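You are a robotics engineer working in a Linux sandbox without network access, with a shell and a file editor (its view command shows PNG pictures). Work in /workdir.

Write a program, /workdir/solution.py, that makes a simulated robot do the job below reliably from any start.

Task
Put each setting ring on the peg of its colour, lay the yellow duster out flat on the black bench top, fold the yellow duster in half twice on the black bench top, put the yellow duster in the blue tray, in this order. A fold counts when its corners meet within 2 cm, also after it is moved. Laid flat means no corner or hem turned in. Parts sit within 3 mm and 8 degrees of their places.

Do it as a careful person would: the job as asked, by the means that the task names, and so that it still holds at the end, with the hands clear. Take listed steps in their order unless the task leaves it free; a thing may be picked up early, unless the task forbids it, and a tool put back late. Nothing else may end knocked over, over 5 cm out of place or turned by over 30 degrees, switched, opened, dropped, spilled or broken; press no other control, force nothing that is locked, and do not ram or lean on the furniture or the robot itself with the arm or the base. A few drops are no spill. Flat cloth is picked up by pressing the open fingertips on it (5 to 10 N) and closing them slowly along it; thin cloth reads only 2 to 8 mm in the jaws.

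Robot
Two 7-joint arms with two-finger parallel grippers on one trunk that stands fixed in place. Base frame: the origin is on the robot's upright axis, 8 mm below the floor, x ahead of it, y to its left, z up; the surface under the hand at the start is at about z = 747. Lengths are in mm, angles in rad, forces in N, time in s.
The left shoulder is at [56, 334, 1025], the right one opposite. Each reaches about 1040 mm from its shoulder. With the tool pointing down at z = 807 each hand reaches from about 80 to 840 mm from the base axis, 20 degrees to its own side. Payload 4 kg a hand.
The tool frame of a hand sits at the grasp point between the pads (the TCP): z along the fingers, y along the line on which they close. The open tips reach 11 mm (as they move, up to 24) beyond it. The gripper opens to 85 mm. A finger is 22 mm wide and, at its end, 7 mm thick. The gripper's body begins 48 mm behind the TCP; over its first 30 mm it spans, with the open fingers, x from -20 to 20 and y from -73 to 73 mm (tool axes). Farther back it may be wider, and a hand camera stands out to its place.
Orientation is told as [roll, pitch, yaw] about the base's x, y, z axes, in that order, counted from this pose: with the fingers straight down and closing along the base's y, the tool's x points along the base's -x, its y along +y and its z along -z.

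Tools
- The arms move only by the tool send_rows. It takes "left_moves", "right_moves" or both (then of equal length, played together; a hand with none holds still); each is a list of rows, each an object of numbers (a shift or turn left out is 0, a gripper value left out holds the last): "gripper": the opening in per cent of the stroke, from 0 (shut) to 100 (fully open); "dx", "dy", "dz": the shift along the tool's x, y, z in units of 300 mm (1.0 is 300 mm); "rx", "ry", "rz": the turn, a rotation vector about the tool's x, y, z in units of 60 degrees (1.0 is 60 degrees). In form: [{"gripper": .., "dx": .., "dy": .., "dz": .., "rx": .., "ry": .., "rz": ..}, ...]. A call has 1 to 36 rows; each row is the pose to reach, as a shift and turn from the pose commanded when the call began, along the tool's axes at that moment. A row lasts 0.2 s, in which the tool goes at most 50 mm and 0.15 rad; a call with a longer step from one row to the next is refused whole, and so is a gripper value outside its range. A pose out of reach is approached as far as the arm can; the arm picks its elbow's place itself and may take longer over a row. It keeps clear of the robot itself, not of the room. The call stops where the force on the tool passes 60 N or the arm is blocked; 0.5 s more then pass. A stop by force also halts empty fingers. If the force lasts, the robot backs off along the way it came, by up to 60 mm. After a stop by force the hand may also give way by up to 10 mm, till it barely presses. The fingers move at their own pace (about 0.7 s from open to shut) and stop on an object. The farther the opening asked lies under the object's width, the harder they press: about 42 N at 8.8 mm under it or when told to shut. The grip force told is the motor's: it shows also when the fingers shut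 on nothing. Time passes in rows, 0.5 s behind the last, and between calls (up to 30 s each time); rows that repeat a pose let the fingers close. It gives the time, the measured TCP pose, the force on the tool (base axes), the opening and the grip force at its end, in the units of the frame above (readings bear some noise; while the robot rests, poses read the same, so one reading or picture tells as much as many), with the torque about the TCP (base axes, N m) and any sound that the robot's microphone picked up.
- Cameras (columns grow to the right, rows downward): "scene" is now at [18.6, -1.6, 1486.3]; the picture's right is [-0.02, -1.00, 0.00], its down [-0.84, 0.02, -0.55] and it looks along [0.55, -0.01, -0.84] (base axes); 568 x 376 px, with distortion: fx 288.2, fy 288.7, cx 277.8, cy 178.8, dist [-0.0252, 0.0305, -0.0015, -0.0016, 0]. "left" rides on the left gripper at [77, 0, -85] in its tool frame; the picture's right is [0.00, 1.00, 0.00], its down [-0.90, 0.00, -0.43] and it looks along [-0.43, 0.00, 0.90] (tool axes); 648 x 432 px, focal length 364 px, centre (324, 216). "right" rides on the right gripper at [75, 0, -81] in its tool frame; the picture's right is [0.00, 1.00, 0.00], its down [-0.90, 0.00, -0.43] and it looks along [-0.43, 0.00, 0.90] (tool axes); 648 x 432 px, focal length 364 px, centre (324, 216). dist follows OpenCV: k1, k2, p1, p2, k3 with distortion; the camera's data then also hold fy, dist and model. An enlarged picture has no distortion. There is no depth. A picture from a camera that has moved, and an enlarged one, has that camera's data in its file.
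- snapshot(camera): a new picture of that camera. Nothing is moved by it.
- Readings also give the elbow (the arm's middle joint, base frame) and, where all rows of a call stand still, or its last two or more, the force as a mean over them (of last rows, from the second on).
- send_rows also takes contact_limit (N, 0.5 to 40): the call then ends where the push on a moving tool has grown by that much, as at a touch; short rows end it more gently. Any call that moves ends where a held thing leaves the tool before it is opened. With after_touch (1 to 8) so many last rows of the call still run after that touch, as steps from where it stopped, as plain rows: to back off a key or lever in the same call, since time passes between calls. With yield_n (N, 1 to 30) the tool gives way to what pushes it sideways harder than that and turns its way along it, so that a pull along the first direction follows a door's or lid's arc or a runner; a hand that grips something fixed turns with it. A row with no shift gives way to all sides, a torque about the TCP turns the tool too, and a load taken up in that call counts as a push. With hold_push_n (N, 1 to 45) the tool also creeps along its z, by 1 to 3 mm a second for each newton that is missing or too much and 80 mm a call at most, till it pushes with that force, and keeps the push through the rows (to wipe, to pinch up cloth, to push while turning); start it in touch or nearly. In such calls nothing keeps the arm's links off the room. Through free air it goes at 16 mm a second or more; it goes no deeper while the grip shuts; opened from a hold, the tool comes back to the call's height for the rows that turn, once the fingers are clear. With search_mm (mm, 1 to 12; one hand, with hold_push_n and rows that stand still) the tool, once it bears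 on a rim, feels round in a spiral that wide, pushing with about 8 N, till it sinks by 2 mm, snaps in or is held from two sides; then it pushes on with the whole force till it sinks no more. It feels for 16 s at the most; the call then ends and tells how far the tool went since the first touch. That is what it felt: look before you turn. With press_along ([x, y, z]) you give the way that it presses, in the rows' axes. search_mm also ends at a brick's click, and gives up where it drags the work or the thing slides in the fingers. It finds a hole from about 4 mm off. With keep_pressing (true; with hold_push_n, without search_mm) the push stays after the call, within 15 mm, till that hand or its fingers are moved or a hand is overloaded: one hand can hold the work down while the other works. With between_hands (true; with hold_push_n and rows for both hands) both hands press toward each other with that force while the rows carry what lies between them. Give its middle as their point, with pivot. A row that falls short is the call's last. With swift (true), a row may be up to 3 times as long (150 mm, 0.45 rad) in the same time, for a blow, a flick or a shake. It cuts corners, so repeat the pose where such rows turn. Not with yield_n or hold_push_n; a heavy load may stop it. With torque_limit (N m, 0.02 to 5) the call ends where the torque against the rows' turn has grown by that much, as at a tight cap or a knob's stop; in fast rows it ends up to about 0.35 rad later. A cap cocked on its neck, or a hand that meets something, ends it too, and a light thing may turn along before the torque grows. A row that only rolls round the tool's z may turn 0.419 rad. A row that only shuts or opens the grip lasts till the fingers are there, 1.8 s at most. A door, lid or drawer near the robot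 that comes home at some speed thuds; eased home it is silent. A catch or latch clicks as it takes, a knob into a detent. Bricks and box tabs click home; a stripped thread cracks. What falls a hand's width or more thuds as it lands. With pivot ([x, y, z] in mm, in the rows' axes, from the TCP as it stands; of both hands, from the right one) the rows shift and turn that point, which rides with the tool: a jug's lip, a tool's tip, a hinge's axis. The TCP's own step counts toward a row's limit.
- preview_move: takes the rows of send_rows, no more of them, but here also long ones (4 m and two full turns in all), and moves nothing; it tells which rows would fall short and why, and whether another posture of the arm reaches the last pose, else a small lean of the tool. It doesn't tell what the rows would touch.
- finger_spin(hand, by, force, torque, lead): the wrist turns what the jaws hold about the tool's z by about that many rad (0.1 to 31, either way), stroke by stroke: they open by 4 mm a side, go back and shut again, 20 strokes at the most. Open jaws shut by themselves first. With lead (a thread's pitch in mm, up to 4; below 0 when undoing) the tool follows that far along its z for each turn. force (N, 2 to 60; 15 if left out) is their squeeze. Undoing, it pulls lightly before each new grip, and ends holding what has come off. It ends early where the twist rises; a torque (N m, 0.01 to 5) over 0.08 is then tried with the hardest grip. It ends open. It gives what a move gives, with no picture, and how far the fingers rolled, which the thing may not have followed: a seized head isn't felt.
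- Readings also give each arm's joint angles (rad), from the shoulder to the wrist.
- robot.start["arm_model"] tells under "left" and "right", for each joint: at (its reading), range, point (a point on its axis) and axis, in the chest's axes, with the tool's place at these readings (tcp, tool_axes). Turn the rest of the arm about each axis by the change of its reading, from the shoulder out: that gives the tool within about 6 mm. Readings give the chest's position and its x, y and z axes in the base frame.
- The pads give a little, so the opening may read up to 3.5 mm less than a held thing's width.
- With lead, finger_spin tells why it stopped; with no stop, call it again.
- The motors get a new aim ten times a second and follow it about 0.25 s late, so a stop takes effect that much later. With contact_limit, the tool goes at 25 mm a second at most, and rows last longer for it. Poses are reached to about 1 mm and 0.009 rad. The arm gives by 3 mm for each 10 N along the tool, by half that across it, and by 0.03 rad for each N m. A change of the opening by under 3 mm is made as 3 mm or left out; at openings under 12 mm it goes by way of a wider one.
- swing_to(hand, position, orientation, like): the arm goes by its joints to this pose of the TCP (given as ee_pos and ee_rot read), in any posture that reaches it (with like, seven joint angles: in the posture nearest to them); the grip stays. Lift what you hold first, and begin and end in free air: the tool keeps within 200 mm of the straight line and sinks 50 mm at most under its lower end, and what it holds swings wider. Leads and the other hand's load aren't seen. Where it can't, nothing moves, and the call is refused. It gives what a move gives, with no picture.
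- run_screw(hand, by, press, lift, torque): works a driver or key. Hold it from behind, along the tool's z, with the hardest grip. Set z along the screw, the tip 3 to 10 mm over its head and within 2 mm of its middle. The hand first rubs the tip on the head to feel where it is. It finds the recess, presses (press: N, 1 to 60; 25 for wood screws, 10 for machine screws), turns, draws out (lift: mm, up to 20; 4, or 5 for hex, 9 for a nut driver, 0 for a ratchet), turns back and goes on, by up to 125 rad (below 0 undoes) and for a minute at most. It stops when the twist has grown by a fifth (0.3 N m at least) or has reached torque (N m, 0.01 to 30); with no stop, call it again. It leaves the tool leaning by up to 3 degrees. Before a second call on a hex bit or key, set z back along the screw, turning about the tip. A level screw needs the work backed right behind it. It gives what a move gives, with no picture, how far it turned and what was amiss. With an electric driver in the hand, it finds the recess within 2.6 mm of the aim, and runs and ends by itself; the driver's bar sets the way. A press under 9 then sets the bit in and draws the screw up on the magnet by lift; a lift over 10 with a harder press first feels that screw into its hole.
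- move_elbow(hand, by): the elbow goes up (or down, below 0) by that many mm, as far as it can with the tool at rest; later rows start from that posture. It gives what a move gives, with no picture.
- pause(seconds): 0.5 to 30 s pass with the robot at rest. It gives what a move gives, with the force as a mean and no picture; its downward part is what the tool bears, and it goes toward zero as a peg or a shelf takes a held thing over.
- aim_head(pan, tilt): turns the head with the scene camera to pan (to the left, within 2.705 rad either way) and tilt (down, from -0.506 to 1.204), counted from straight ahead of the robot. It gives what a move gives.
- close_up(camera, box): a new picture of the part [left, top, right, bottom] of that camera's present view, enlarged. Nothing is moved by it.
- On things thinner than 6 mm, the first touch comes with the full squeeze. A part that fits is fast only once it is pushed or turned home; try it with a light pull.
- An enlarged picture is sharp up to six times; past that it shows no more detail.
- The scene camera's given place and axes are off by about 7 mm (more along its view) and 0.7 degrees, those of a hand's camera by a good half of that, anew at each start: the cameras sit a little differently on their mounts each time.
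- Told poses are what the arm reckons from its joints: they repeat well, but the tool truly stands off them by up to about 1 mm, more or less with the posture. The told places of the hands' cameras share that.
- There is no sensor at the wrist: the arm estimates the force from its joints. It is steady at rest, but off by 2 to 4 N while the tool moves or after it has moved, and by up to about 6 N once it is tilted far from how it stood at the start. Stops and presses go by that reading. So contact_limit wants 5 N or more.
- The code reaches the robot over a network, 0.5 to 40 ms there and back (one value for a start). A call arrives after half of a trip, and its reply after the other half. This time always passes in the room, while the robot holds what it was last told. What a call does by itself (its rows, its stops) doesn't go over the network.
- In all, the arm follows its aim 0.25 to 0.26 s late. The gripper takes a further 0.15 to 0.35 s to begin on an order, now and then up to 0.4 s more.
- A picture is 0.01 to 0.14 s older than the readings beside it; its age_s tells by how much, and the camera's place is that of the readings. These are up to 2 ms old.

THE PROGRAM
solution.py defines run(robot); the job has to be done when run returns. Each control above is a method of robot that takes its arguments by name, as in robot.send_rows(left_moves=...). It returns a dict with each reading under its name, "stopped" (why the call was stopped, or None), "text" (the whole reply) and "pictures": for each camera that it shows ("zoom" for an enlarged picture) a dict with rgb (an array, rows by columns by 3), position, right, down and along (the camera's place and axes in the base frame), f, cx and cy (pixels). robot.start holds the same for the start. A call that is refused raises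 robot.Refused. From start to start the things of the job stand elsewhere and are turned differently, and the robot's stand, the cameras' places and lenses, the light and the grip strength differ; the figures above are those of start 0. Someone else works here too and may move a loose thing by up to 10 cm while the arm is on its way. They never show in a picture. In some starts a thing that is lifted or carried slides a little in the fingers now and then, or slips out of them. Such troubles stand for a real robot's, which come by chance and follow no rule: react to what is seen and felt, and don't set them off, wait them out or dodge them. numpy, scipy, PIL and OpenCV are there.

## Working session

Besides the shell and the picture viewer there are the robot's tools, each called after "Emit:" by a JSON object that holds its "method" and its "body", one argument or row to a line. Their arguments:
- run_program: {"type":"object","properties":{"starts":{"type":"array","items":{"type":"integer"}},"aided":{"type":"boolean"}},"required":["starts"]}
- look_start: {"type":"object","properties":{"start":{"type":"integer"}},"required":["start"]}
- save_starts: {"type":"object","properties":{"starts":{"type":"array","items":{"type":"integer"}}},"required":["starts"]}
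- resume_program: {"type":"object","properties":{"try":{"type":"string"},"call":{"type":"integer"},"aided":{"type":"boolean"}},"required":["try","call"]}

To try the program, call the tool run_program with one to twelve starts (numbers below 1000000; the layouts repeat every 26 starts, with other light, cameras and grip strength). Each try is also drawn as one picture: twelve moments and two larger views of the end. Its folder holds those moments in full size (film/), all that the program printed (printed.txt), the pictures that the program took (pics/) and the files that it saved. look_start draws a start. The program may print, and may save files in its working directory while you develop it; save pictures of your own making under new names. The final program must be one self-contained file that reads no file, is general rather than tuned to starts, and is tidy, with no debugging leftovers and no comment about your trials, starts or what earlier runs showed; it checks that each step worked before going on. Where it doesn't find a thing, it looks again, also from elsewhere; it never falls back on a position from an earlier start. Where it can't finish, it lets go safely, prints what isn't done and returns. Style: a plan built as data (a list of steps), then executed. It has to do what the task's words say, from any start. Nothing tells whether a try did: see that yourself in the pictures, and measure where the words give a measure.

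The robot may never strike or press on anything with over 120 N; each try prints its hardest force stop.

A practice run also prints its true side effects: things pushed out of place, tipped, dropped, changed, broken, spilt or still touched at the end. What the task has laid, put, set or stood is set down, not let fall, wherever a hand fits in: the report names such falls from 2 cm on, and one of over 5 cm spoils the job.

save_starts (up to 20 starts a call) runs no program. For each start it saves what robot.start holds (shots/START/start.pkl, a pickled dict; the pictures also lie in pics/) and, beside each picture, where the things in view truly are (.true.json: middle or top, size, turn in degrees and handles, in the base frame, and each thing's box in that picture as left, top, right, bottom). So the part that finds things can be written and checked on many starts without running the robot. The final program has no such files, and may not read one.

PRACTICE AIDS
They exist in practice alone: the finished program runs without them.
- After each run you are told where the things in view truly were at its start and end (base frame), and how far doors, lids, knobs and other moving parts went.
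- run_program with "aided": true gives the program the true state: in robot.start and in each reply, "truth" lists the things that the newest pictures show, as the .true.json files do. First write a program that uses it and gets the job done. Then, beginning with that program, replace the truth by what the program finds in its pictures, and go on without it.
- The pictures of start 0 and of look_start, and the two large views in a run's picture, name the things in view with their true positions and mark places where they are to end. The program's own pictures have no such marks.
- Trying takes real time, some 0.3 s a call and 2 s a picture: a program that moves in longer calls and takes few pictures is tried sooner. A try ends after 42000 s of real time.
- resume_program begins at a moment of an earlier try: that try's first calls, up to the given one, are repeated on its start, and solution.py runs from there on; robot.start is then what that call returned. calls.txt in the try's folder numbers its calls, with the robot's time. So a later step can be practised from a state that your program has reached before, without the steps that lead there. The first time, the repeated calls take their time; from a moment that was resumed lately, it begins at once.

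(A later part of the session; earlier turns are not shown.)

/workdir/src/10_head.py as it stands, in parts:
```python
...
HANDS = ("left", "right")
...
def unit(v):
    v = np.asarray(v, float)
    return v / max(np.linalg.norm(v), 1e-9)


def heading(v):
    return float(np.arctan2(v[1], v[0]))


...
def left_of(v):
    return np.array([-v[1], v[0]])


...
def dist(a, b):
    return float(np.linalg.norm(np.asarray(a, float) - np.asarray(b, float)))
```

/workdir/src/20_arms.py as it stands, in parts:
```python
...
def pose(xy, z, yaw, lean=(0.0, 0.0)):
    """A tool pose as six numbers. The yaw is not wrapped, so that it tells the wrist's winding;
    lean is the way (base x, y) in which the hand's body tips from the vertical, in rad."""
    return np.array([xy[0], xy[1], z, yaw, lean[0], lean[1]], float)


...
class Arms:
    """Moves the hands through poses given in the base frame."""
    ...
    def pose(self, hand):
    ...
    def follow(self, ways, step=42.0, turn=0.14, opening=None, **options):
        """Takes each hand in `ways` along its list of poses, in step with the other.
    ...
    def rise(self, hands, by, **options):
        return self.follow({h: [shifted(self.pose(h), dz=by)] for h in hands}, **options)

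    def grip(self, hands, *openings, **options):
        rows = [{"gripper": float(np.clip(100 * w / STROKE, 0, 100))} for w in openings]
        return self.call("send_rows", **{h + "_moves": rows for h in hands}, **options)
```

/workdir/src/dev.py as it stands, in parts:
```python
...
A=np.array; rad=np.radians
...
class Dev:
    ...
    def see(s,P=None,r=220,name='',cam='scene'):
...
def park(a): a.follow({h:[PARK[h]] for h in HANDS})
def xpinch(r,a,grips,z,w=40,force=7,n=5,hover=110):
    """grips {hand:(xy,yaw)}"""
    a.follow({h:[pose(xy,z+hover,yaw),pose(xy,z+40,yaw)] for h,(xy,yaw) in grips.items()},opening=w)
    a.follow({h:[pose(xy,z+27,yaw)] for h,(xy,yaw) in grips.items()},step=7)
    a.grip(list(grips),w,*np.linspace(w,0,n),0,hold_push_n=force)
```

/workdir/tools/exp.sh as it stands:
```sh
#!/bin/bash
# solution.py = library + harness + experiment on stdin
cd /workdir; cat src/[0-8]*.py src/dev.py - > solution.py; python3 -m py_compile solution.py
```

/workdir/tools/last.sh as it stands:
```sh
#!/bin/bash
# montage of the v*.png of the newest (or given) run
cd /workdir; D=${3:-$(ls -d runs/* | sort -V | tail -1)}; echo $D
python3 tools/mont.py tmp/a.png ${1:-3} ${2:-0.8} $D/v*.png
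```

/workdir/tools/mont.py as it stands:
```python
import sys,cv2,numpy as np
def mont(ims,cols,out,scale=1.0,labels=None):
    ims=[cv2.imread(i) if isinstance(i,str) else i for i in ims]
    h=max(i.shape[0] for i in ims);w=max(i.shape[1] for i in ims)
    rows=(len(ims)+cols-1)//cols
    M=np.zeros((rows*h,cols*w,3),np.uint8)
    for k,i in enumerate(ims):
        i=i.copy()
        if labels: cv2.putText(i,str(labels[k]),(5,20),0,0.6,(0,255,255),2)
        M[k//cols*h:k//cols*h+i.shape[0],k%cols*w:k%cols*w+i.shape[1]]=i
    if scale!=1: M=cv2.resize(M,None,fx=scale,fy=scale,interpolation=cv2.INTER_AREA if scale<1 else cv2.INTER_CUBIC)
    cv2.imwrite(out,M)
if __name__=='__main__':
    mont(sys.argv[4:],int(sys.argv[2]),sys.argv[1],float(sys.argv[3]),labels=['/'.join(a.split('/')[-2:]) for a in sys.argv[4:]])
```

View /workdir/tmp/a.png

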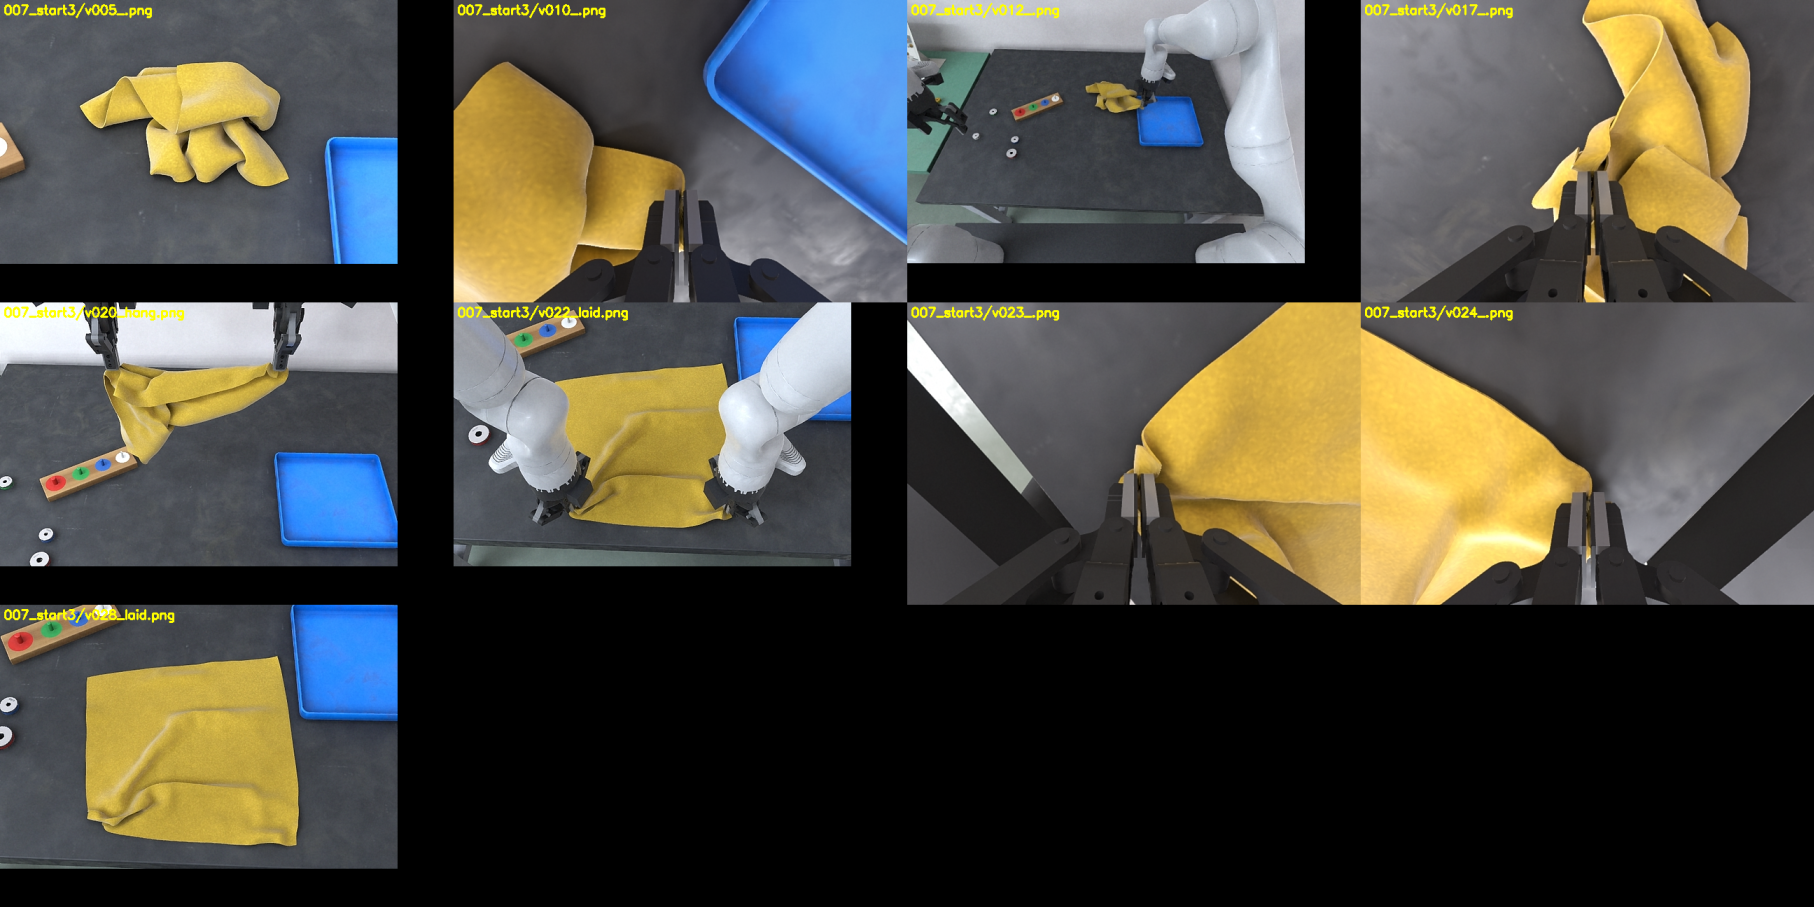

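```bash
cd /workdir; tools/exp.sh <<'E'
def run(robot):
    r=Dev(robot); a=Arms(r); z=r.z
    C=r.C
    v=unit(C[3]-C[2]); u=-left_of(v); th=heading(u)
    g={'left':(C[3]-20*v-16*u,th+rad(270)),'right':(C[2]+20*v-16*u,th+rad(90))}
    xpinch(r,a,g,z)
    r.see(cam='left'); r.see(cam='right')
    a.rise(HANDS,50,step=17); r.see(cam='left'); r.see(cam='right')
    d0=dist(g['left'][0],g['right'][0])/2
    def pair(pts,d=d0-2,dy=0,**k):
        return a.follow({h:[pose((x,40+s*d),z+hh,rad(180+s*(90-dy))) for x,hh in pts] for h,s in (('left',1),('right',-1))},**k)
    pair([(450,280),(330,400),(250,410)],step=35)
    r.see((250,40,z+200),250,'hang')
    pair([(250,370),(545,70),(585,36)],step=28)
    r.see((430,40,z),250,'laid'); r.see(cam='left'); r.see(cam='right')
    a.grip(HANDS,36)
    r.see(cam='left'); r.see(cam='right')
    pair([(590,100)])
    park(a)
    r.see((430,40,z),220,'laid')
E
```

```text
(no output)
```

Emit:
{"method": "resume_program", "body": {
  "try": "007_start3",
  "call": 27,
  "aided": true
}}

```text
start 3: the program ran to its end; ended at 85 s after 21 calls; force stops 0; side effects: none; picture: runs/008_start3/film.png
truly, at the start (base frame, mm): wooden peg stand middle [649.0, 282.0, 751.0], turned 119.0 degrees; white-banded setting ring middle [493.0, 508.0, 739.0], turned 89.0 degrees; blue-banded setting ring middle [476.0, 345.0, 739.0], turned 65.0 degrees; green-banded setting ring middle [618.0, 474.0, 739.0], turned 40.0 degrees; red-banded setting ring middle [414.0, 344.0, 739.0], turned 134.0 degrees; yellow duster middle [741.0, -23.0, 754.0], its own corners [[682.0, 19.0, 733.0], [662.0, -119.0, 733.0], [776.0, 4.0, 793.0], [758.0, 110.0, 733.0]], 20% lying open; black bench top top [639.0, 21.0, 732.0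], turned -92.0 degrees; tray top [576.0, -284.0, 736.0], turned -91.0 degrees; blue tray middle [576.0, -284.0, 745.0], turned -91.0 degrees
truly, at the end (base frame, mm): wooden peg stand middle [649.0, 282.0, 751.0], turned 119.0 degrees; white-banded setting ring middle [493.0, 508.0, 739.0], turned 89.0 degrees; blue-banded setting ring middle [476.0, 345.0, 739.0], turned 65.0 degrees; green-banded setting ring middle [618.0, 474.0, 739.0], turned 40.0 degrees; red-banded setting ring middle [414.0, 344.0, 739.0], turned 134.0 degrees; yellow duster middle [434.0, 37.0, 734.0], its own corners [[258.0, 213.0, 733.0], [263.0, -139.0, 733.0], [596.0, -112.0, 746.0], [604.0, 211.0, 734.0]], 98% lying open; black bench top top [639.0, 21.0, 732.0], turned -92.0 degrees; tray top [576.0, -284.0, 736.0], turned -91.0 degrees; blue tray middle [576.0, -284.0, 745.0], turned -91.0 degrees
5] y-83 F[0.9, -0.9, 1.5] w39.7 e157 j-1.5 | r [568.2, -110.0, 770.3] y97 F[1.0, 0.6, 1.3] w39.9 e-47 j-1.2
>> 2 send_ 2 2s t61.8 | l [528.0, 199.7, 759.1] y-83 F[1.3, 1.8, 0.8] w39.7 e155 j-1.5 | r [567.6, -109.5, 759.3] y98 F[0.8, 0.0, 0.6] w39.9 e-47 j-1.2
>> 3 send_ 7 36s t70.3 | l [529.5, 199.1, 757.1] y-82 F[-0.64, 0.98, 6.55] w2.7 e156 j-1.5 | r [567.9, -108.7, 758.0] y98 F[0.15, 0.97, 6.73] w2.7 e-48 j-1.2
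   duster  [[314, 143, 743], [255, -147, 733], [569, -116, 749], [528, 215, 735]] open 0.84 top 763.0 
   duster  [[314, 143, 743], [255, -147, 733], [569, -116, 749], [528, 215, 735]] open 0.84 top 763.0 
>> 6 send_ 3 5s t71.5 | l [527.6, 198.9, 803.9] y-83 F[1.2, -0.1, -0.5] w2.7 e161 j-1.5 | r [566.7, -109.0, 803.8] y98 F[1.7, 0.3, -0.8] w2.7 e-56 j-1.2
   duster  [[314, 144, 744], [256, -148, 734], [568, -116, 795], [526, 215, 781]] open 0.83 top 797.0 
   duster  [[314, 144, 744], [256, -148, 734], [568, -116, 795], [526, 215, 781]] open 0.83 top 797.0 
>> 9 send_ 15 13s t75.1 | l [250.6, 192.0, 1142.0] y-90 F[1.1, 1.3, 0.4] w2.7 e421 j-2.4 | r [249.0, -112.7, 1141.6] y90 F[1.0, -0.2, 0.0] w2.7 e-211 j-1.9
   duster hang [[240, 205, 799], [220, -123, 798], [249, -120, 1133], [251, 208, 1119]] open 0.16 top 1134.0 
>> 12 send_ 20 18s t79.8 | l [582.7, 193.4, 765.5] y-90 F[0.1, 1.9, 0.8] w2.7 e161 j-1.4 | r [585.4, -112.6, 767.3] y90 F[0.7, 0.5, 0.9] w2.7 e-56 j-1.3
   duster laid [[258, 213, 733], [263, -139, 733], [585, -120, 759], [583, 209, 743]] open 0.95 top 760.0 
   duster  [[258, 213, 733], [263, -139, 733], [585, -120, 759], [583, 209, 743]] open 0.95 top 760.0 
   duster  [[258, 213, 733], [263, -139, 733], [585, -120, 759], [583, 209, 743]] open 0.95 top 760.0 
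>> 16 send_ 1 3s t81.2 | l [582.4, 193.2, 765.7] y-90 F[-1.04, 1.84, 0.34] w36.8 e162 j-1.4 | r [585.4, -112.5, 767.4] y90 F[0.71, 0.42, 0.89] w35.7 e-56 j-1.4
   duster  [[258, 213, 733], [263, -139, 733], [596, -112, 746], [604, 211, 734]] open 0.98 top 751.0 
   duster  [[258, 213, 733], [263, -139, 733], [596, -112, 746], [604, 211, 734]] open 0.98 top 751.0 
>> 19 send_ 2 1s t82.3 | l [590.4, 193.9, 832.2] y-90 F[-2.2, 1.3, 0.6] w36.8 e171 j-1.5 | r [590.6, -113.3, 832.4] y90 F[0.2, 0.0, 0.5] w35.7 e-70 j-1.4
>> 20 send_ 12 2s t85.4 | l [330.5, 400.4, 1030.0] y180 F[0.7, 1.5, -0.2] w36.8 e341 j0.2 | r [330.0, -401.3, 1030.5] y-180 F[1.0, 0.1, 0.4] w35.7 e-372 j0.1
   duster laid [[258, 213, 733], [263, -139, 733], [596, -112, 746], [604, 211, 734]] open 0.98 top 751.0
```

```bash
cd /workdir; tools/last.sh 4 0.7; head -8 runs/008*/printed.txt
```

```text
runs/008_start3
>> 1 send_ 15 2s t60.9 | l [528.6, 199.9, 771.5] y-83 F[0.9, -0.9, 1.5] w39.7 e157 j-1.5 | r [568.2, -110.0, 770.3] y97 F[1.0, 0.6, 1.3] w39.9 e-47 j-1.2
>> 2 send_ 2 2s t61.8 | l [528.0, 199.7, 759.1] y-83 F[1.3, 1.8, 0.8] w39.7 e155 j-1.5 | r [567.6, -109.5, 759.3] y98 F[0.8, 0.0, 0.6] w39.9 e-47 j-1.2
>> 3 send_ 7 36s t70.3 | l [529.5, 199.1, 757.1] y-82 F[-0.64, 0.98, 6.55] w2.7 e156 j-1.5 | r [567.9, -108.7, 758.0] y98 F[0.15, 0.97, 6.73] w2.7 e-48 j-1.2
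   duster  [[314, 143, 743], [255, -147, 733], [569, -116, 749], [528, 215, 735]] open 0.84 top 763.0 
   duster  [[314, 143, 743], [255, -147, 733], [569, -116, 749], [528, 215, 735]] open 0.84 top 763.0 
>> 6 send_ 3 5s t71.5 | l [527.6, 198.9, 803.9] y-83 F[1.2, -0.1, -0.5] w2.7 e161 j-1.5 | r [566.7, -109.0, 803.8] y98 F[1.7, 0.3, -0.8] w2.7 e-56 j-1.2
   duster  [[314, 144, 744], [256, -148, 734], [568, -116, 795], [526, 215, 781]] open 0.83 top 797.0 
   duster  [[314, 144, 744], [256, -148, 734], [568, -116, 795], [526, 215, 781]] open 0.83 top 797.0 
```

View /workdir/tmp/a.png

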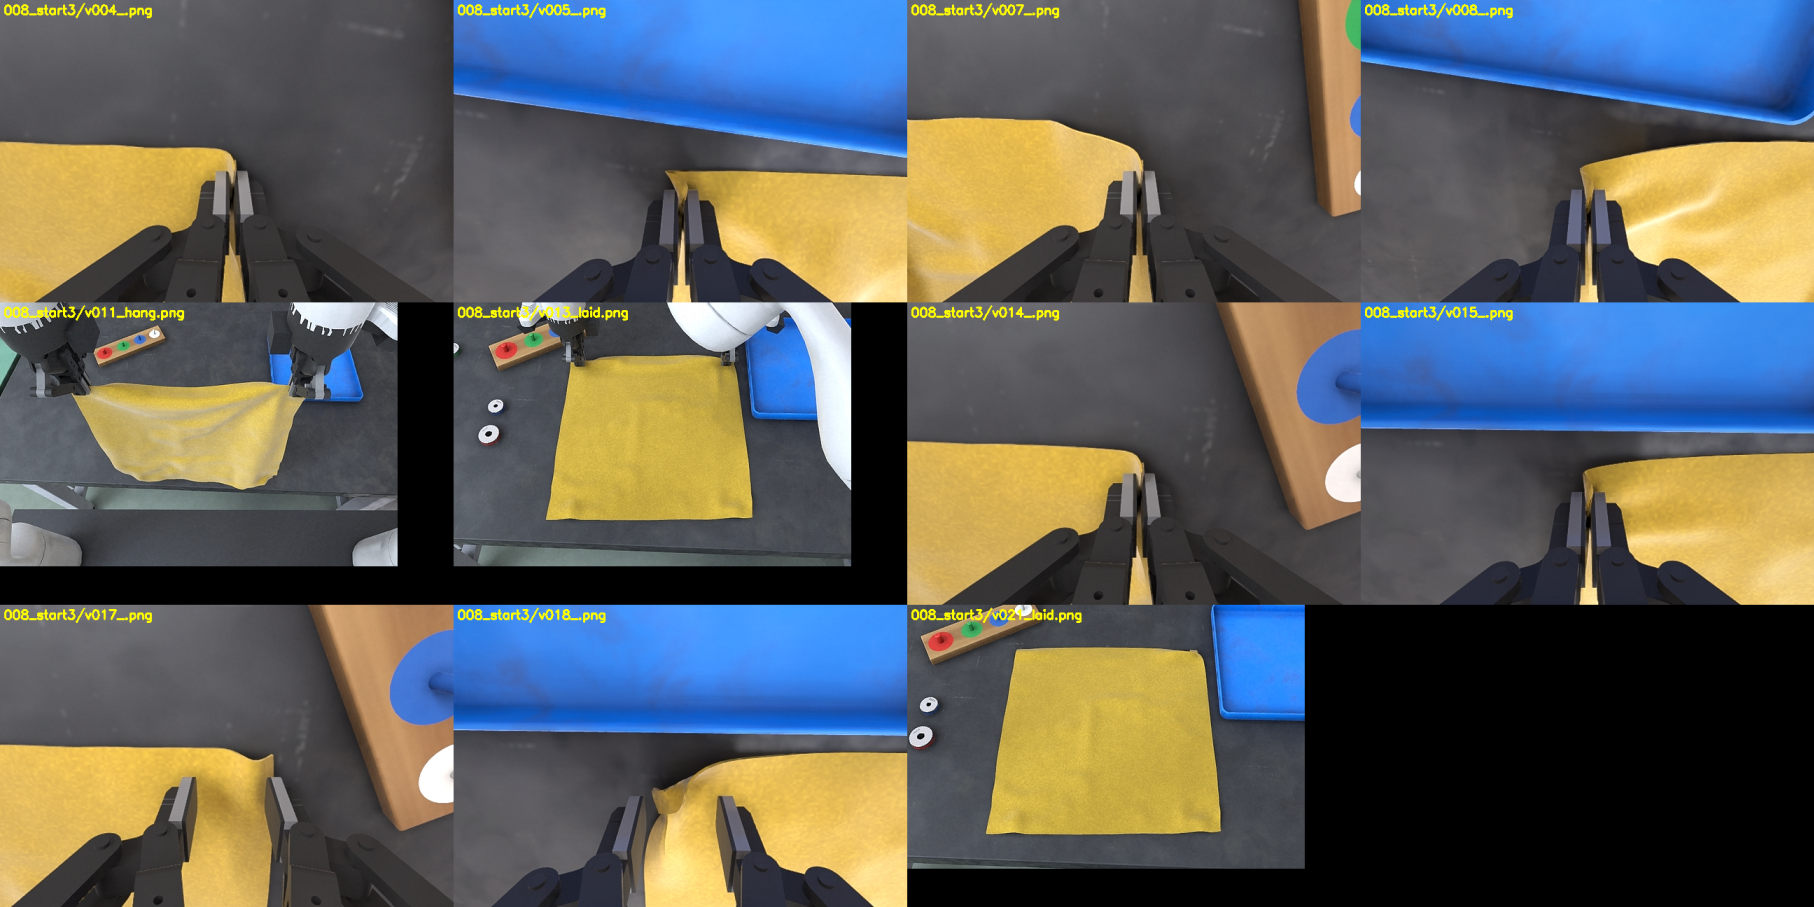

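```bash
cd /workdir; tail -3 runs/008*/calls.txt; tools/exp.sh <<'E'
def run(robot):
    r=Dev(robot); a=Arms(r); z=r.z
    C=r.C
    v=unit(C[0]-C[1]); u=-left_of(v); th=heading(u)
    g={'left':(C[0]-18*v+12*u,th+rad(270)),'right':(C[1]+18*v+12*u,th+rad(90))}
    xpinch(r,a,g,z,w=32,n=3,force=6)
    r.see(cam='left'); r.see(cam='right')
    L=350; D=L-12-22
    def pair(pts,**k):
        return a.follow({h:[pose(g[h][0]+u*x,z+24+hh,g[h][1],u*rad(l)) for x,hh,l in pts] for h in HANDS},**k)
    pair([(10,30,0),(70,115,0),(D/2,160,0),(D-70,105,0),(D-15,45,0),(D,14,0)],step=28)
    r.see((480,40,z),220,'fold'); r.see(cam='left'); r.see(cam='right')
    a.grip(HANDS,60)
    r.see(cam='left'); r.see(cam='right')
    pair([(D,80,0)])
    park(a)
    r.see((520,40,z),150,'fold')
E
```

```text
46 82.3 s send_rows
47 85.4 s send_rows
48 85.4 s close_up
```

Emit:
{"method": "resume_program", "body": {
  "try": "008_start3",
  "call": 47,
  "aided": true
}}

```text
start 3: the program ran to its end; ended at 108 s after 16 calls; force stops 0; side effects: none; picture: runs/009_start3/film.png
truly, at the start (base frame, mm): wooden peg stand middle [649.0, 282.0, 751.0], turned 119.0 degrees; white-banded setting ring middle [493.0, 508.0, 739.0], turned 89.0 degrees; blue-banded setting ring middle [476.0, 345.0, 739.0], turned 65.0 degrees; green-banded setting ring middle [618.0, 474.0, 739.0], turned 40.0 degrees; red-banded setting ring middle [414.0, 344.0, 739.0], turned 134.0 degrees; yellow duster middle [741.0, -23.0, 754.0], its own corners [[682.0, 19.0, 733.0], [662.0, -119.0, 733.0], [776.0, 4.0, 793.0], [758.0, 110.0, 733.0]], 20% lying open; black bench top top [639.0, 21.0, 732.0], turned -92.0 degrees; tray top [576.0, -284.0, 736.0], turned -91.0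 degrees; blue tray middle [576.0, -284.0, 745.0], turned -91.0 degrees
truly, at the end (base frame, mm): wooden peg stand middle [649.0, 282.0, 751.0], turned 119.0 degrees; white-banded setting ring middle [493.0, 508.0, 739.0], turned 89.0 degrees; blue-banded setting ring middle [476.0, 345.0, 739.0], turned 65.0 degrees; green-banded setting ring middle [618.0, 474.0, 739.0], turned 40.0 degrees; red-banded setting ring middle [414.0, 344.0, 739.0], turned 134.0 degrees; yellow duster middle [524.0, 37.0, 735.0], its own corners [[577.0, 218.0, 738.0], [578.0, -136.0, 749.0], [592.0, -114.0, 737.0], [597.0, 210.0, 733.0]], 47% lying open; black bench top top [639.0, 21.0, 732.0], turned -92.0 degrees; tray top [576.0, -284.0, 736.0], turned -91.0 degrees; blue tray middle [576.0, -284.0, 745.0], turned -91.0 degrees
>> 1 send_ 14 2s t88.7 | l [270.6, 196.3, 771.6] y-89 F[0.4, -0.1, -0.4] w31.5 e217 j-1.9 | r [274.7, -119.7, 771.9] y91 F[1.4, 0.0, 0.3] w31.5 e-154 j-1.9
>> 2 send_ 2 1s t89.6 | l [270.4, 194.7, 758.8] y-89 F[-1.0, -0.3, -0.8] w31.5 e210 j-1.9 | r [274.9, -120.5, 759.6] y91 F[-0.5, 0.8, 1.5] w31.5 e-149 j-1.8
>> 3 send_ 5 18s t96.9 | l [270.7, 194.9, 757.2] y-89 F[0.23, 0.91, 5.65] w2.3 e209 j-1.9 | r [275.7, -120.6, 757.9] y91 F[0.09, -0.35, 5.11] w2.3 e-148 j-1.8
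   duster  [[269, 213, 733], [276, -139, 734], [588, -115, 741], [594, 211, 734]] open 0.96 top 749.0 
   duster  [[269, 213, 733], [276, -139, 734], [588, -115, 741], [594, 211, 734]] open 0.96 top 749.0 
>> 6 send_ 19 14s t101.3 | l [585.9, 199.7, 766.8] y-89 F[0.0, 2.0, 1.5] w2.3 e226 j-1.7 | r [590.0, -117.5, 766.6] y91 F[0.0, 0.7, 1.4] w2.3 e-147 j-1.7
   duster fold [[585, 217, 743], [590, -136, 743], [591, -115, 735], [595, 210, 733]] open 0.46 top 757.0 
   duster  [[585, 217, 743], [590, -136, 743], [591, -115, 735], [595, 210, 733]] open 0.46 top 757.0 
   duster  [[585, 217, 743], [590, -136, 743], [591, -115, 735], [595, 210, 733]] open 0.46 top 757.0 
>> 11 send_ 1 5s t103.1 | l [585.5, 199.2, 766.4] y-89 F[-0.18, 2.15, -0.37] w59.6 e226 j-1.7 | r [589.9, -117.4, 767.0] y91 F[-0.02, 0.72, 1.35] w60.5 e-147 j-1.7
   duster  [[577, 218, 738], [573, -136, 754], [589, -115, 738], [597, 210, 733]] open 0.46 top 757.0 
   duster  [[577, 218, 738], [573, -136, 754], [589, -115, 738], [597, 210, 733]] open 0.46 top 757.0 
>> 14 send_ 2 2s t104.1 | l [586.6, 199.6, 837.0] y-89 F[0.1, 1.1, -2.0] w59.6 e233 j-1.7 | r [590.3, -115.7, 836.0] y91 F[1.7, 0.3, 0.2] w60.5 e-158 j-1.7
>> 15 send_ 12 2s t107.7 | l [329.8, 400.5, 1030.0] y-180 F[1.6, 0.5, -0.7] w59.6 e332 j0.3 | r [330.3, -399.7, 1029.3] y180 F[0.7, 0.5, 0.0] w60.5 e-337 j0.2
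   duster fold [[577, 218, 738], [578, -136, 749], [592, -114, 737], [597, 210, 733]] open 0.47 top 754.0
```

```bash
cd /workdir; tools/last.sh 4 0.7
```

```text
runs/009_start3
```

View /workdir/tmp/a.png

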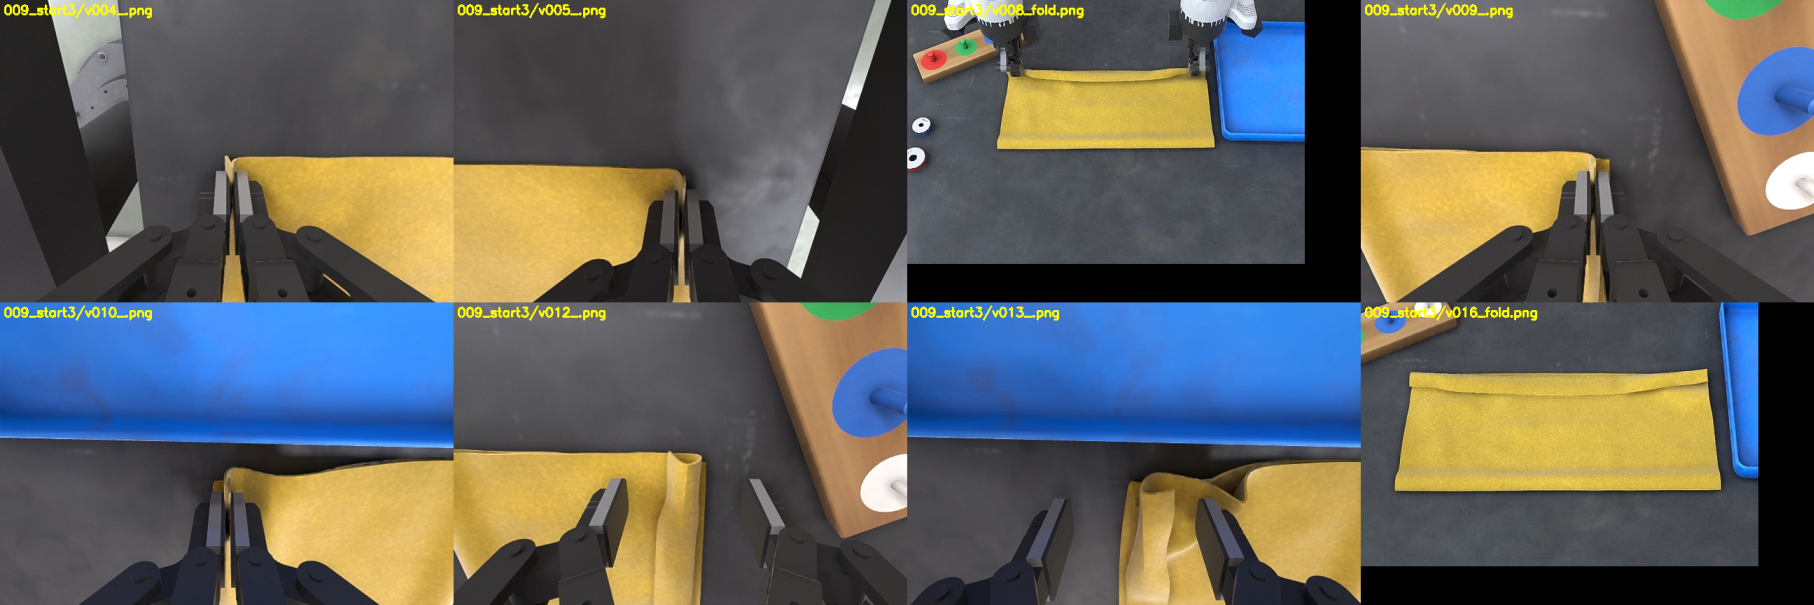

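```bash
cd /workdir; cat > tmp/e1.py <<'E'
def run(robot):
    r=Dev(robot); a=Arms(r); z=r.z
    C=r.C
    v=unit(C[3]-C[2]); u=-left_of(v); th=heading(u)
    S={'left':1,'right':-1}
    if MODE=='side':
        g={h:(c-s*12*v-8*u,th+rad(180)) for h,c,s in (('left',C[3],1),('right',C[2],-1))}
    else:
        g={h:(c-s*11*v-11*u,th+rad(180-s*45)) for h,c,s in (('left',C[3],1),('right',C[2],-1))}
    xpinch(r,a,g,z,w=34,n=3,force=6)
    a.rise(HANDS,50,step=17); r.see(cam='left')
    d0=dist(g['left'][0],g['right'][0])/2-(14 if MODE=='side' else 8)
    def pair(pts,d=d0,**k):
        return a.follow({h:[pose((x,40+s*d),z+hh,g[h][1]-th) for x,hh in pts] for h,s in S.items()},**k)
    pair([(450,280),(330,400),(250,410)],step=35)
    r.see((250,40,z+200),250,'hang')
    pair([(250,370),(540,75),(580,55),(580,40)],step=28)
    r.see((430,40,z),250,'laid'); r.see(cam='left')
    a.grip(HANDS,40)
    pair([(585,100)],d=d0+5)
    park(a)
    r.see((430,40,z),220,'laid')
    C=r.C
    v=unit(C[0]-C[1]); u=-left_of(v); th=heading(u)
    if MODE=='side':
        g={h:(c-s*12*v+8*u,th+rad(180)) for h,c,s in (('left',C[0],1),('right',C[1],-1))}
    else:
        g={h:(c-s*11*v+11*u,th+rad(180+s*45)) for h,c,s in (('left',C[0],1),('right',C[1],-1))}
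    xpinch(r,a,g,z,w=34,n=3,force=6)
    r.see(cam='left')
    L=350; D=L-10-24; k=14 if MODE=='side' else 8
    def pair(pts,**kw):
        return a.follow({h:[pose(g[h][0]+u*x-v*S[h]*k,z+24+hh,g[h][1],u*rad(l)) for x,hh,l in pts] for h in HANDS},**kw)
    pair([(10,30,0),(70,115,10),(D/2,160,20),(D-70,105,30),(D-15,45,35),(D+14,16,35)],step=28)
    r.see((480,40,z),220,'fold'); r.see(cam='left'); r.see(cam='right')
    a.grip(HANDS,40)
    r.see(cam='left'); r.see(cam='right')
    pair([(D+40,80,35)])
    park(a)
    r.see((520,40,z),150,'fold')
E
(echo "MODE='side'"; cat tmp/e1.py) | tools/exp.sh
```

```text
(no output)
```

Emit:
{"method": "resume_program", "body": {
  "try": "007_start3",
  "call": 27,
  "aided": true
}}

```text
start 3: the program crashed; ended at 100 s after 20 calls; force stops 0; side effects: gc cloth is still touched; picture: runs/010_start3/film.png
truly, at the start (base frame, mm): wooden peg stand middle [649.0, 282.0, 751.0], turned 119.0 degrees; white-banded setting ring middle [493.0, 508.0, 739.0], turned 89.0 degrees; blue-banded setting ring middle [476.0, 345.0, 739.0], turned 65.0 degrees; green-banded setting ring middle [618.0, 474.0, 739.0], turned 40.0 degrees; red-banded setting ring middle [414.0, 344.0, 739.0], turned 134.0 degrees; yellow duster middle [741.0, -23.0, 754.0], its own corners [[682.0, 19.0, 733.0], [662.0, -119.0, 733.0], [776.0, 4.0, 793.0], [758.0, 110.0, 733.0]], 20% lying open; black bench top top [639.0, 21.0, 732.0], turned -92.0 degrees; tray top [576.0, -284.0, 736.0], turned -91.0 degrees; blue tray middle [576.0, -284.0, 745.0], turned -91.0 degrees
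truly, at the end (base frame, mm): wooden peg stand middle [649.0, 282.0, 751.0], turned 119.0 degrees; blue-banded setting ring middle [476.0, 345.0, 739.0], turned 65.0 degrees; red-banded setting ring middle [414.0, 344.0, 739.0], turned 134.0 degrees; yellow duster middle [522.0, 32.0, 744.0], its own corners [[515.0, 116.0, 759.0], [531.0, -136.0, 779.0], [590.0, -128.0, 744.0], [589.0, 215.0, 733.0]], 43% lying open; black bench top top [639.0, 21.0, 732.0], turned -92.0 degrees; tray top [576.0, -284.0, 736.0], turned -91.0 degrees; blue tray middle [576.0, -284.0, 745.0], turned -91.0 degrees
.96 top 762.0 
   duster  [[277, 179, 733], [241, -122, 733], [589, -110, 762], [590, 190, 747]] open 0.96 top 762.0 
>> 12 send_ 1 3s t79.2 | l [580.6, 189.7, 771.8] y180 F[0.62, 0.93, -0.44] w39.7 e198 j-0.0 | r [580.4, -110.5, 771.8] y180 F[0.22, 0.5, 0.44] w40.7 e-90 j0.1
>> 13 send_ 2 1s t80.3 | l [584.2, 194.1, 831.4] y-180 F[-0.3, 0.8, -0.5] w39.7 e208 j-0.0 | r [585.2, -114.6, 832.7] y-180 F[0.4, 0.7, -0.2] w40.3 e-103 j0.1
>> 14 send_ 11 2s t83.7 | l [331.0, 400.1, 1030.9] y180 F[0.0, 0.1, -0.4] w39.7 e342 j0.2 | r [330.2, -399.7, 1029.7] y-180 F[0.7, -0.3, -0.6] w40.3 e-379 j0.1
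   duster laid [[277, 179, 733], [241, -122, 733], [590, -127, 744], [591, 215, 733]] open 0.98 top 754.0 
>> 16 send_ 11 2s t86.6 | l [283.6, 165.2, 772.8] y173 F[-0.6, -1.0, -1.6] w33.6 e203 j-0.3 | r [249.0, -110.6, 773.0] y173 F[0.4, 0.5, 1.3] w33.6 e-141 j-0.4
>> 17 send_ 3 3s t87.7 | l [283.5, 166.0, 758.9] y173 F[0.8, 1.9, 1.2] w33.6 e195 j-0.3 | r [251.3, -110.6, 759.6] y173 F[1.4, 0.7, 1.3] w33.6 e-131 j-0.3
>> 18 send_ 5 27s t94.8 | l [284.4, 163.8, 757.3] y173 F[-1.34, -3.41, 5.26] w5.2 e196 j-0.3 | r [253.0, -106.6, 757.8] y173 F[1.34, 4.19, 5.38] w3.6 e-131 j-0.3
   duster  [[260, 192, 733], [248, -107, 733], [587, -129, 743], [591, 215, 733]] open 0.95 top 746.0 
>> 20 send_ 19 17s t99.5 | l [575.2, 119.2, 801.1] y173 F[-0.5, 1.6, -2.7] w2.1 e207 j-0.3 | r [549.7, -137.1, 797.0] y172 F[0.0, -0.3, 0.9] w2.7 e-192 j-0.2 left hand out of reach, approached as far as the arm can: row 17 (row 17: joint 6 at its end (1 is at the shoulder); short by 6.0 mm and 0.017 rad)
Traceback (most recent call last):
  File "solution.py", line 257, in run
    pair([(10,30,0),(70,115,10),(D/2,160,20),(D-70,105,30),(D-15,45,35),(D+14,16,35)],step=28)
    ~~~~^^^^^^^^^^^^^^^^^^^^^^^^^^^^^^^^^^^^^^^^^^^^^^^^^^^^^^^^^^^^^^^^^^^^^^^^^^^^^^^^^^^^^^
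  File "solution.py", line 256, in pair
    return a.follow({h:[pose(g[h][0]+u*x-v*S[h]*k,z+24+hh,g[h][1],u*rad(l)) for x,hh,l in pts] for h in HANDS},**kw)
           ~~~~~~~~^^^^^^^^^^^^^^^^^^^^^^^^^^^^^^^^^^^^^^^^^^^^^^^^^^^^^^^^^^^^^^^^^^^^^^^^^^^^^^^^^^^^^^^^^^^^^^^^^
  File "solution.py", line 143, in follow
    raise Setback(f"the {h} hand fell short of its pose")
<run_path>.Setback: the left hand fell short of its pose
```

```bash
cd /workdir; tools/last.sh 4 0.7; cp tmp/a.png tmp/b.png; (echo "MODE='diag'"; cat tmp/e1.py) | tools/exp.sh
```

```text
runs/010_start3
```

Emit:
{"method": "resume_program", "body": {
  "try": "007_start3",
  "call": 27,
  "aided": true
}}

```text
start 3: the program crashed; ended at 101 s after 20 calls; force stops 0; side effects: gc cloth is still touched; picture: runs/011_start3/film.png
truly, at the start (base frame, mm): wooden peg stand middle [649.0, 282.0, 751.0], turned 119.0 degrees; white-banded setting ring middle [493.0, 508.0, 739.0], turned 89.0 degrees; blue-banded setting ring middle [476.0, 345.0, 739.0], turned 65.0 degrees; green-banded setting ring middle [618.0, 474.0, 739.0], turned 40.0 degrees; red-banded setting ring middle [414.0, 344.0, 739.0], turned 134.0 degrees; yellow duster middle [741.0, -23.0, 754.0], its own corners [[682.0, 19.0, 733.0], [662.0, -119.0, 733.0], [776.0, 4.0, 793.0], [758.0, 110.0, 733.0]], 20% lying open; black bench top top [639.0, 21.0, 732.0], turned -92.0 degrees; tray top [576.0, -284.0, 736.0], turned -91.0 degrees; blue tray middle [576.0, -284.0, 745.0], turned -91.0 degrees
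truly, at the end (base frame, mm): wooden peg stand middle [649.0, 282.0, 751.0], turned 119.0 degrees; blue-banded setting ring middle [476.0, 345.0, 739.0], turned 65.0 degrees; green-banded setting ring middle [618.0, 474.0, 739.0], turned 40.0 degrees; red-banded setting ring middle [414.0, 344.0, 739.0], turned 134.0 degrees; yellow duster middle [517.0, 39.0, 739.0], its own corners [[559.0, 200.0, 768.0], [563.0, -118.0, 767.0], [597.0, -134.0, 740.0], [591.0, 209.0, 733.0]], 47% lying open; black bench top top [639.0, 21.0, 732.0], turned -92.0 degrees; tray top [576.0, -284.0, 736.0], turned -91.0 degrees; blue tray middle [576.0, -284.0, 745.0], turned -91.0 degrees
97 top 762.0 
   duster  [[250, 212, 733], [257, -139, 733], [580, -117, 762], [579, 196, 747]] open 0.97 top 762.0 
>> 12 send_ 1 4s t79.2 | l [579.5, 195.4, 770.7] y135 F[0.63, 1.5, 0.69] w40.3 e220 j0.7 | r [579.7, -117.6, 772.0] y-135 F[0.53, 0.67, 0.14] w39.7 e-116 j0.8
>> 13 send_ 2 2s t80.3 | l [584.7, 201.3, 832.2] y135 F[0.1, 1.7, 0.0] w40.3 e231 j0.7 | r [585.1, -121.3, 832.6] y-135 F[0.7, 0.4, -0.3] w39.7 e-125 j0.8
>> 14 send_ 11 2s t83.8 | l [328.9, 398.7, 1029.9] y-180 F[0.1, 0.8, -0.2] w40.3 e344 j0.2 | r [332.3, -401.5, 1029.7] y-180 F[0.6, -0.2, -0.6] w39.7 e-375 j0.1
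   duster laid [[250, 212, 733], [257, -139, 733], [605, -133, 740], [597, 210, 733]] open 1.0 top 742.0 
>> 16 send_ 11 1s t86.7 | l [260.4, 200.6, 772.1] y-134 F[-0.4, -0.2, 0.9] w34.4 e219 j-1.2 | r [268.4, -128.2, 771.9] y136 F[0.1, 0.4, 1.2] w33.6 e-144 j-0.9
>> 17 send_ 2 2s t89.1 | l [262.0, 201.5, 758.8] y-134 F[0.9, -0.1, -0.8] w34.4 e228 j-2.0 | r [267.5, -127.8, 759.4] y136 F[0.4, 0.3, 0.1] w33.6 e-139 j-0.9
>> 18 send_ 5 26s t96.0 | l [263.6, 199.0, 757.2] y-134 F[-0.58, -1.29, 6.04] w2.1 e226 j-2.0 | r [268.9, -125.1, 757.7] y136 F[0.8, 2.63, 5.63] w2.3 e-140 j-0.9
   duster  [[261, 197, 733], [270, -126, 733], [596, -133, 740], [592, 208, 733]] open 0.99 top 743.0 
>> 20 send_ 19 20s t101.2 | l [575.4, 202.5, 785.6] y-128 F[-1.9, 1.6, -3.5] w2.1 e314 j-1.2 | r [576.9, -116.0, 786.9] y130 F[-0.4, 0.5, -0.2] w2.3 e-201 j-1.1 right hand out of reach, approached as far as the arm can: row 18 (row 18: joint 6 at its end (1 is at the shoulder); short by 7.0 mm and 0.0 rad)
Traceback (most recent call last):
  File "solution.py", line 257, in run
    pair([(10,30,0),(70,115,10),(D/2,160,20),(D-70,105,30),(D-15,45,35),(D+14,16,35)],step=28)
    ~~~~^^^^^^^^^^^^^^^^^^^^^^^^^^^^^^^^^^^^^^^^^^^^^^^^^^^^^^^^^^^^^^^^^^^^^^^^^^^^^^^^^^^^^^
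  File "solution.py", line 256, in pair
    return a.follow({h:[pose(g[h][0]+u*x-v*S[h]*k,z+24+hh,g[h][1],u*rad(l)) for x,hh,l in pts] for h in HANDS},**kw)
           ~~~~~~~~^^^^^^^^^^^^^^^^^^^^^^^^^^^^^^^^^^^^^^^^^^^^^^^^^^^^^^^^^^^^^^^^^^^^^^^^^^^^^^^^^^^^^^^^^^^^^^^^^
  File "solution.py", line 143, in follow
    raise Setback(f"the {h} hand fell short of its pose")
<run_path>.Setback: the left hand fell short of its pose
```

```bash
cd /workdir; tools/last.sh 4 0.7
```

```text
runs/011_start3
```

View /workdir/tmp/b.png

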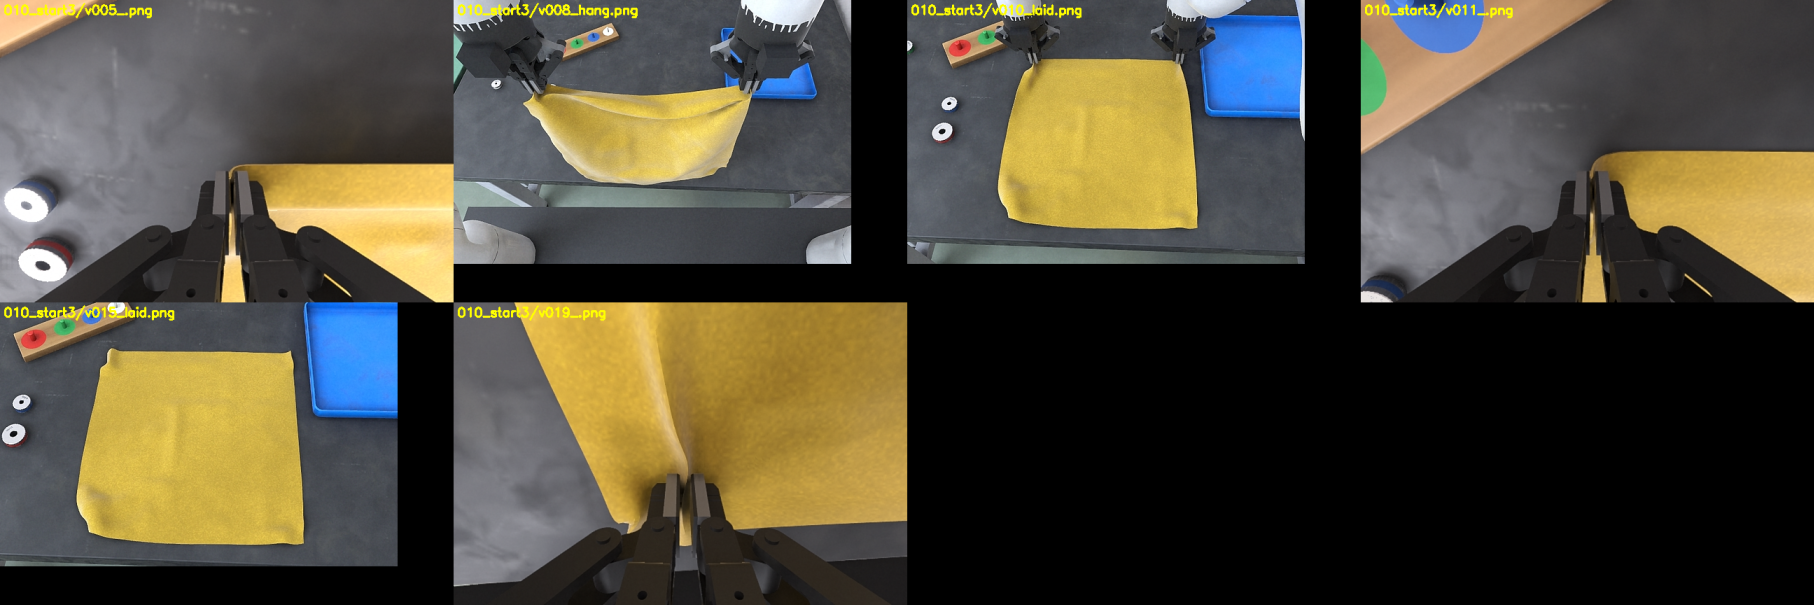

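View /workdir/tmp/a.png

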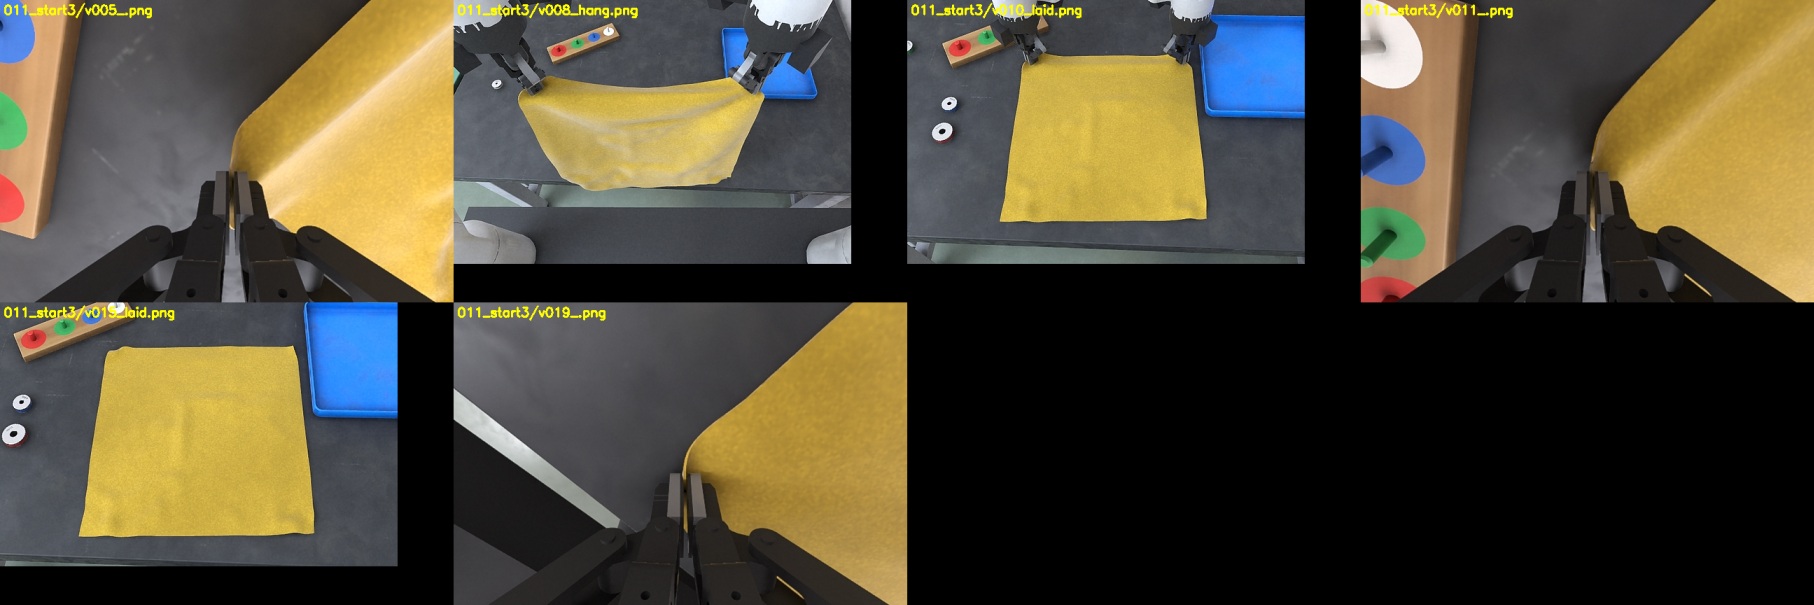

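```bash
cd /workdir; cat > tmp/e2.py <<'E'
def run(robot):
    r=Dev(robot); a=Arms(r); z=732
    S={'left':1,'right':-1}
    p0={h:a.pose(h) for h in HANDS}
    tgt={'left':A([598,212.])+[-15,-19],'right':A([605,-137.])+[-15,19]}
    def pair(pts,**kw):
        return a.follow({h:[pose((p0[h][:2]-[0,S[h]*6])*(1-f)+tgt[h]*f,z+24+hh,p0[h][3]+S[h]*rad(TURN)*min(f,1),(rad(LEAN)*min(f,1),0)) for f,hh in pts] for h in HANDS},**kw)
    pair([(.03,30),(.2,115),(.5,160),(.8,105),(.95,45),(1,16)],step=28)
    r.see((480,40,z),220,'fold'); r.see(cam='left'); r.see(cam='right')
    a.grip(HANDS,44)
    r.see(cam='left'); r.see(cam='right')
    pair([(1.02,80)])
    park(a)
    r.see((520,40,z),150,'fold')
E
(echo "TURN=90;LEAN=0"; cat tmp/e2.py) | tools/exp.sh
```

```text
(no output)
```

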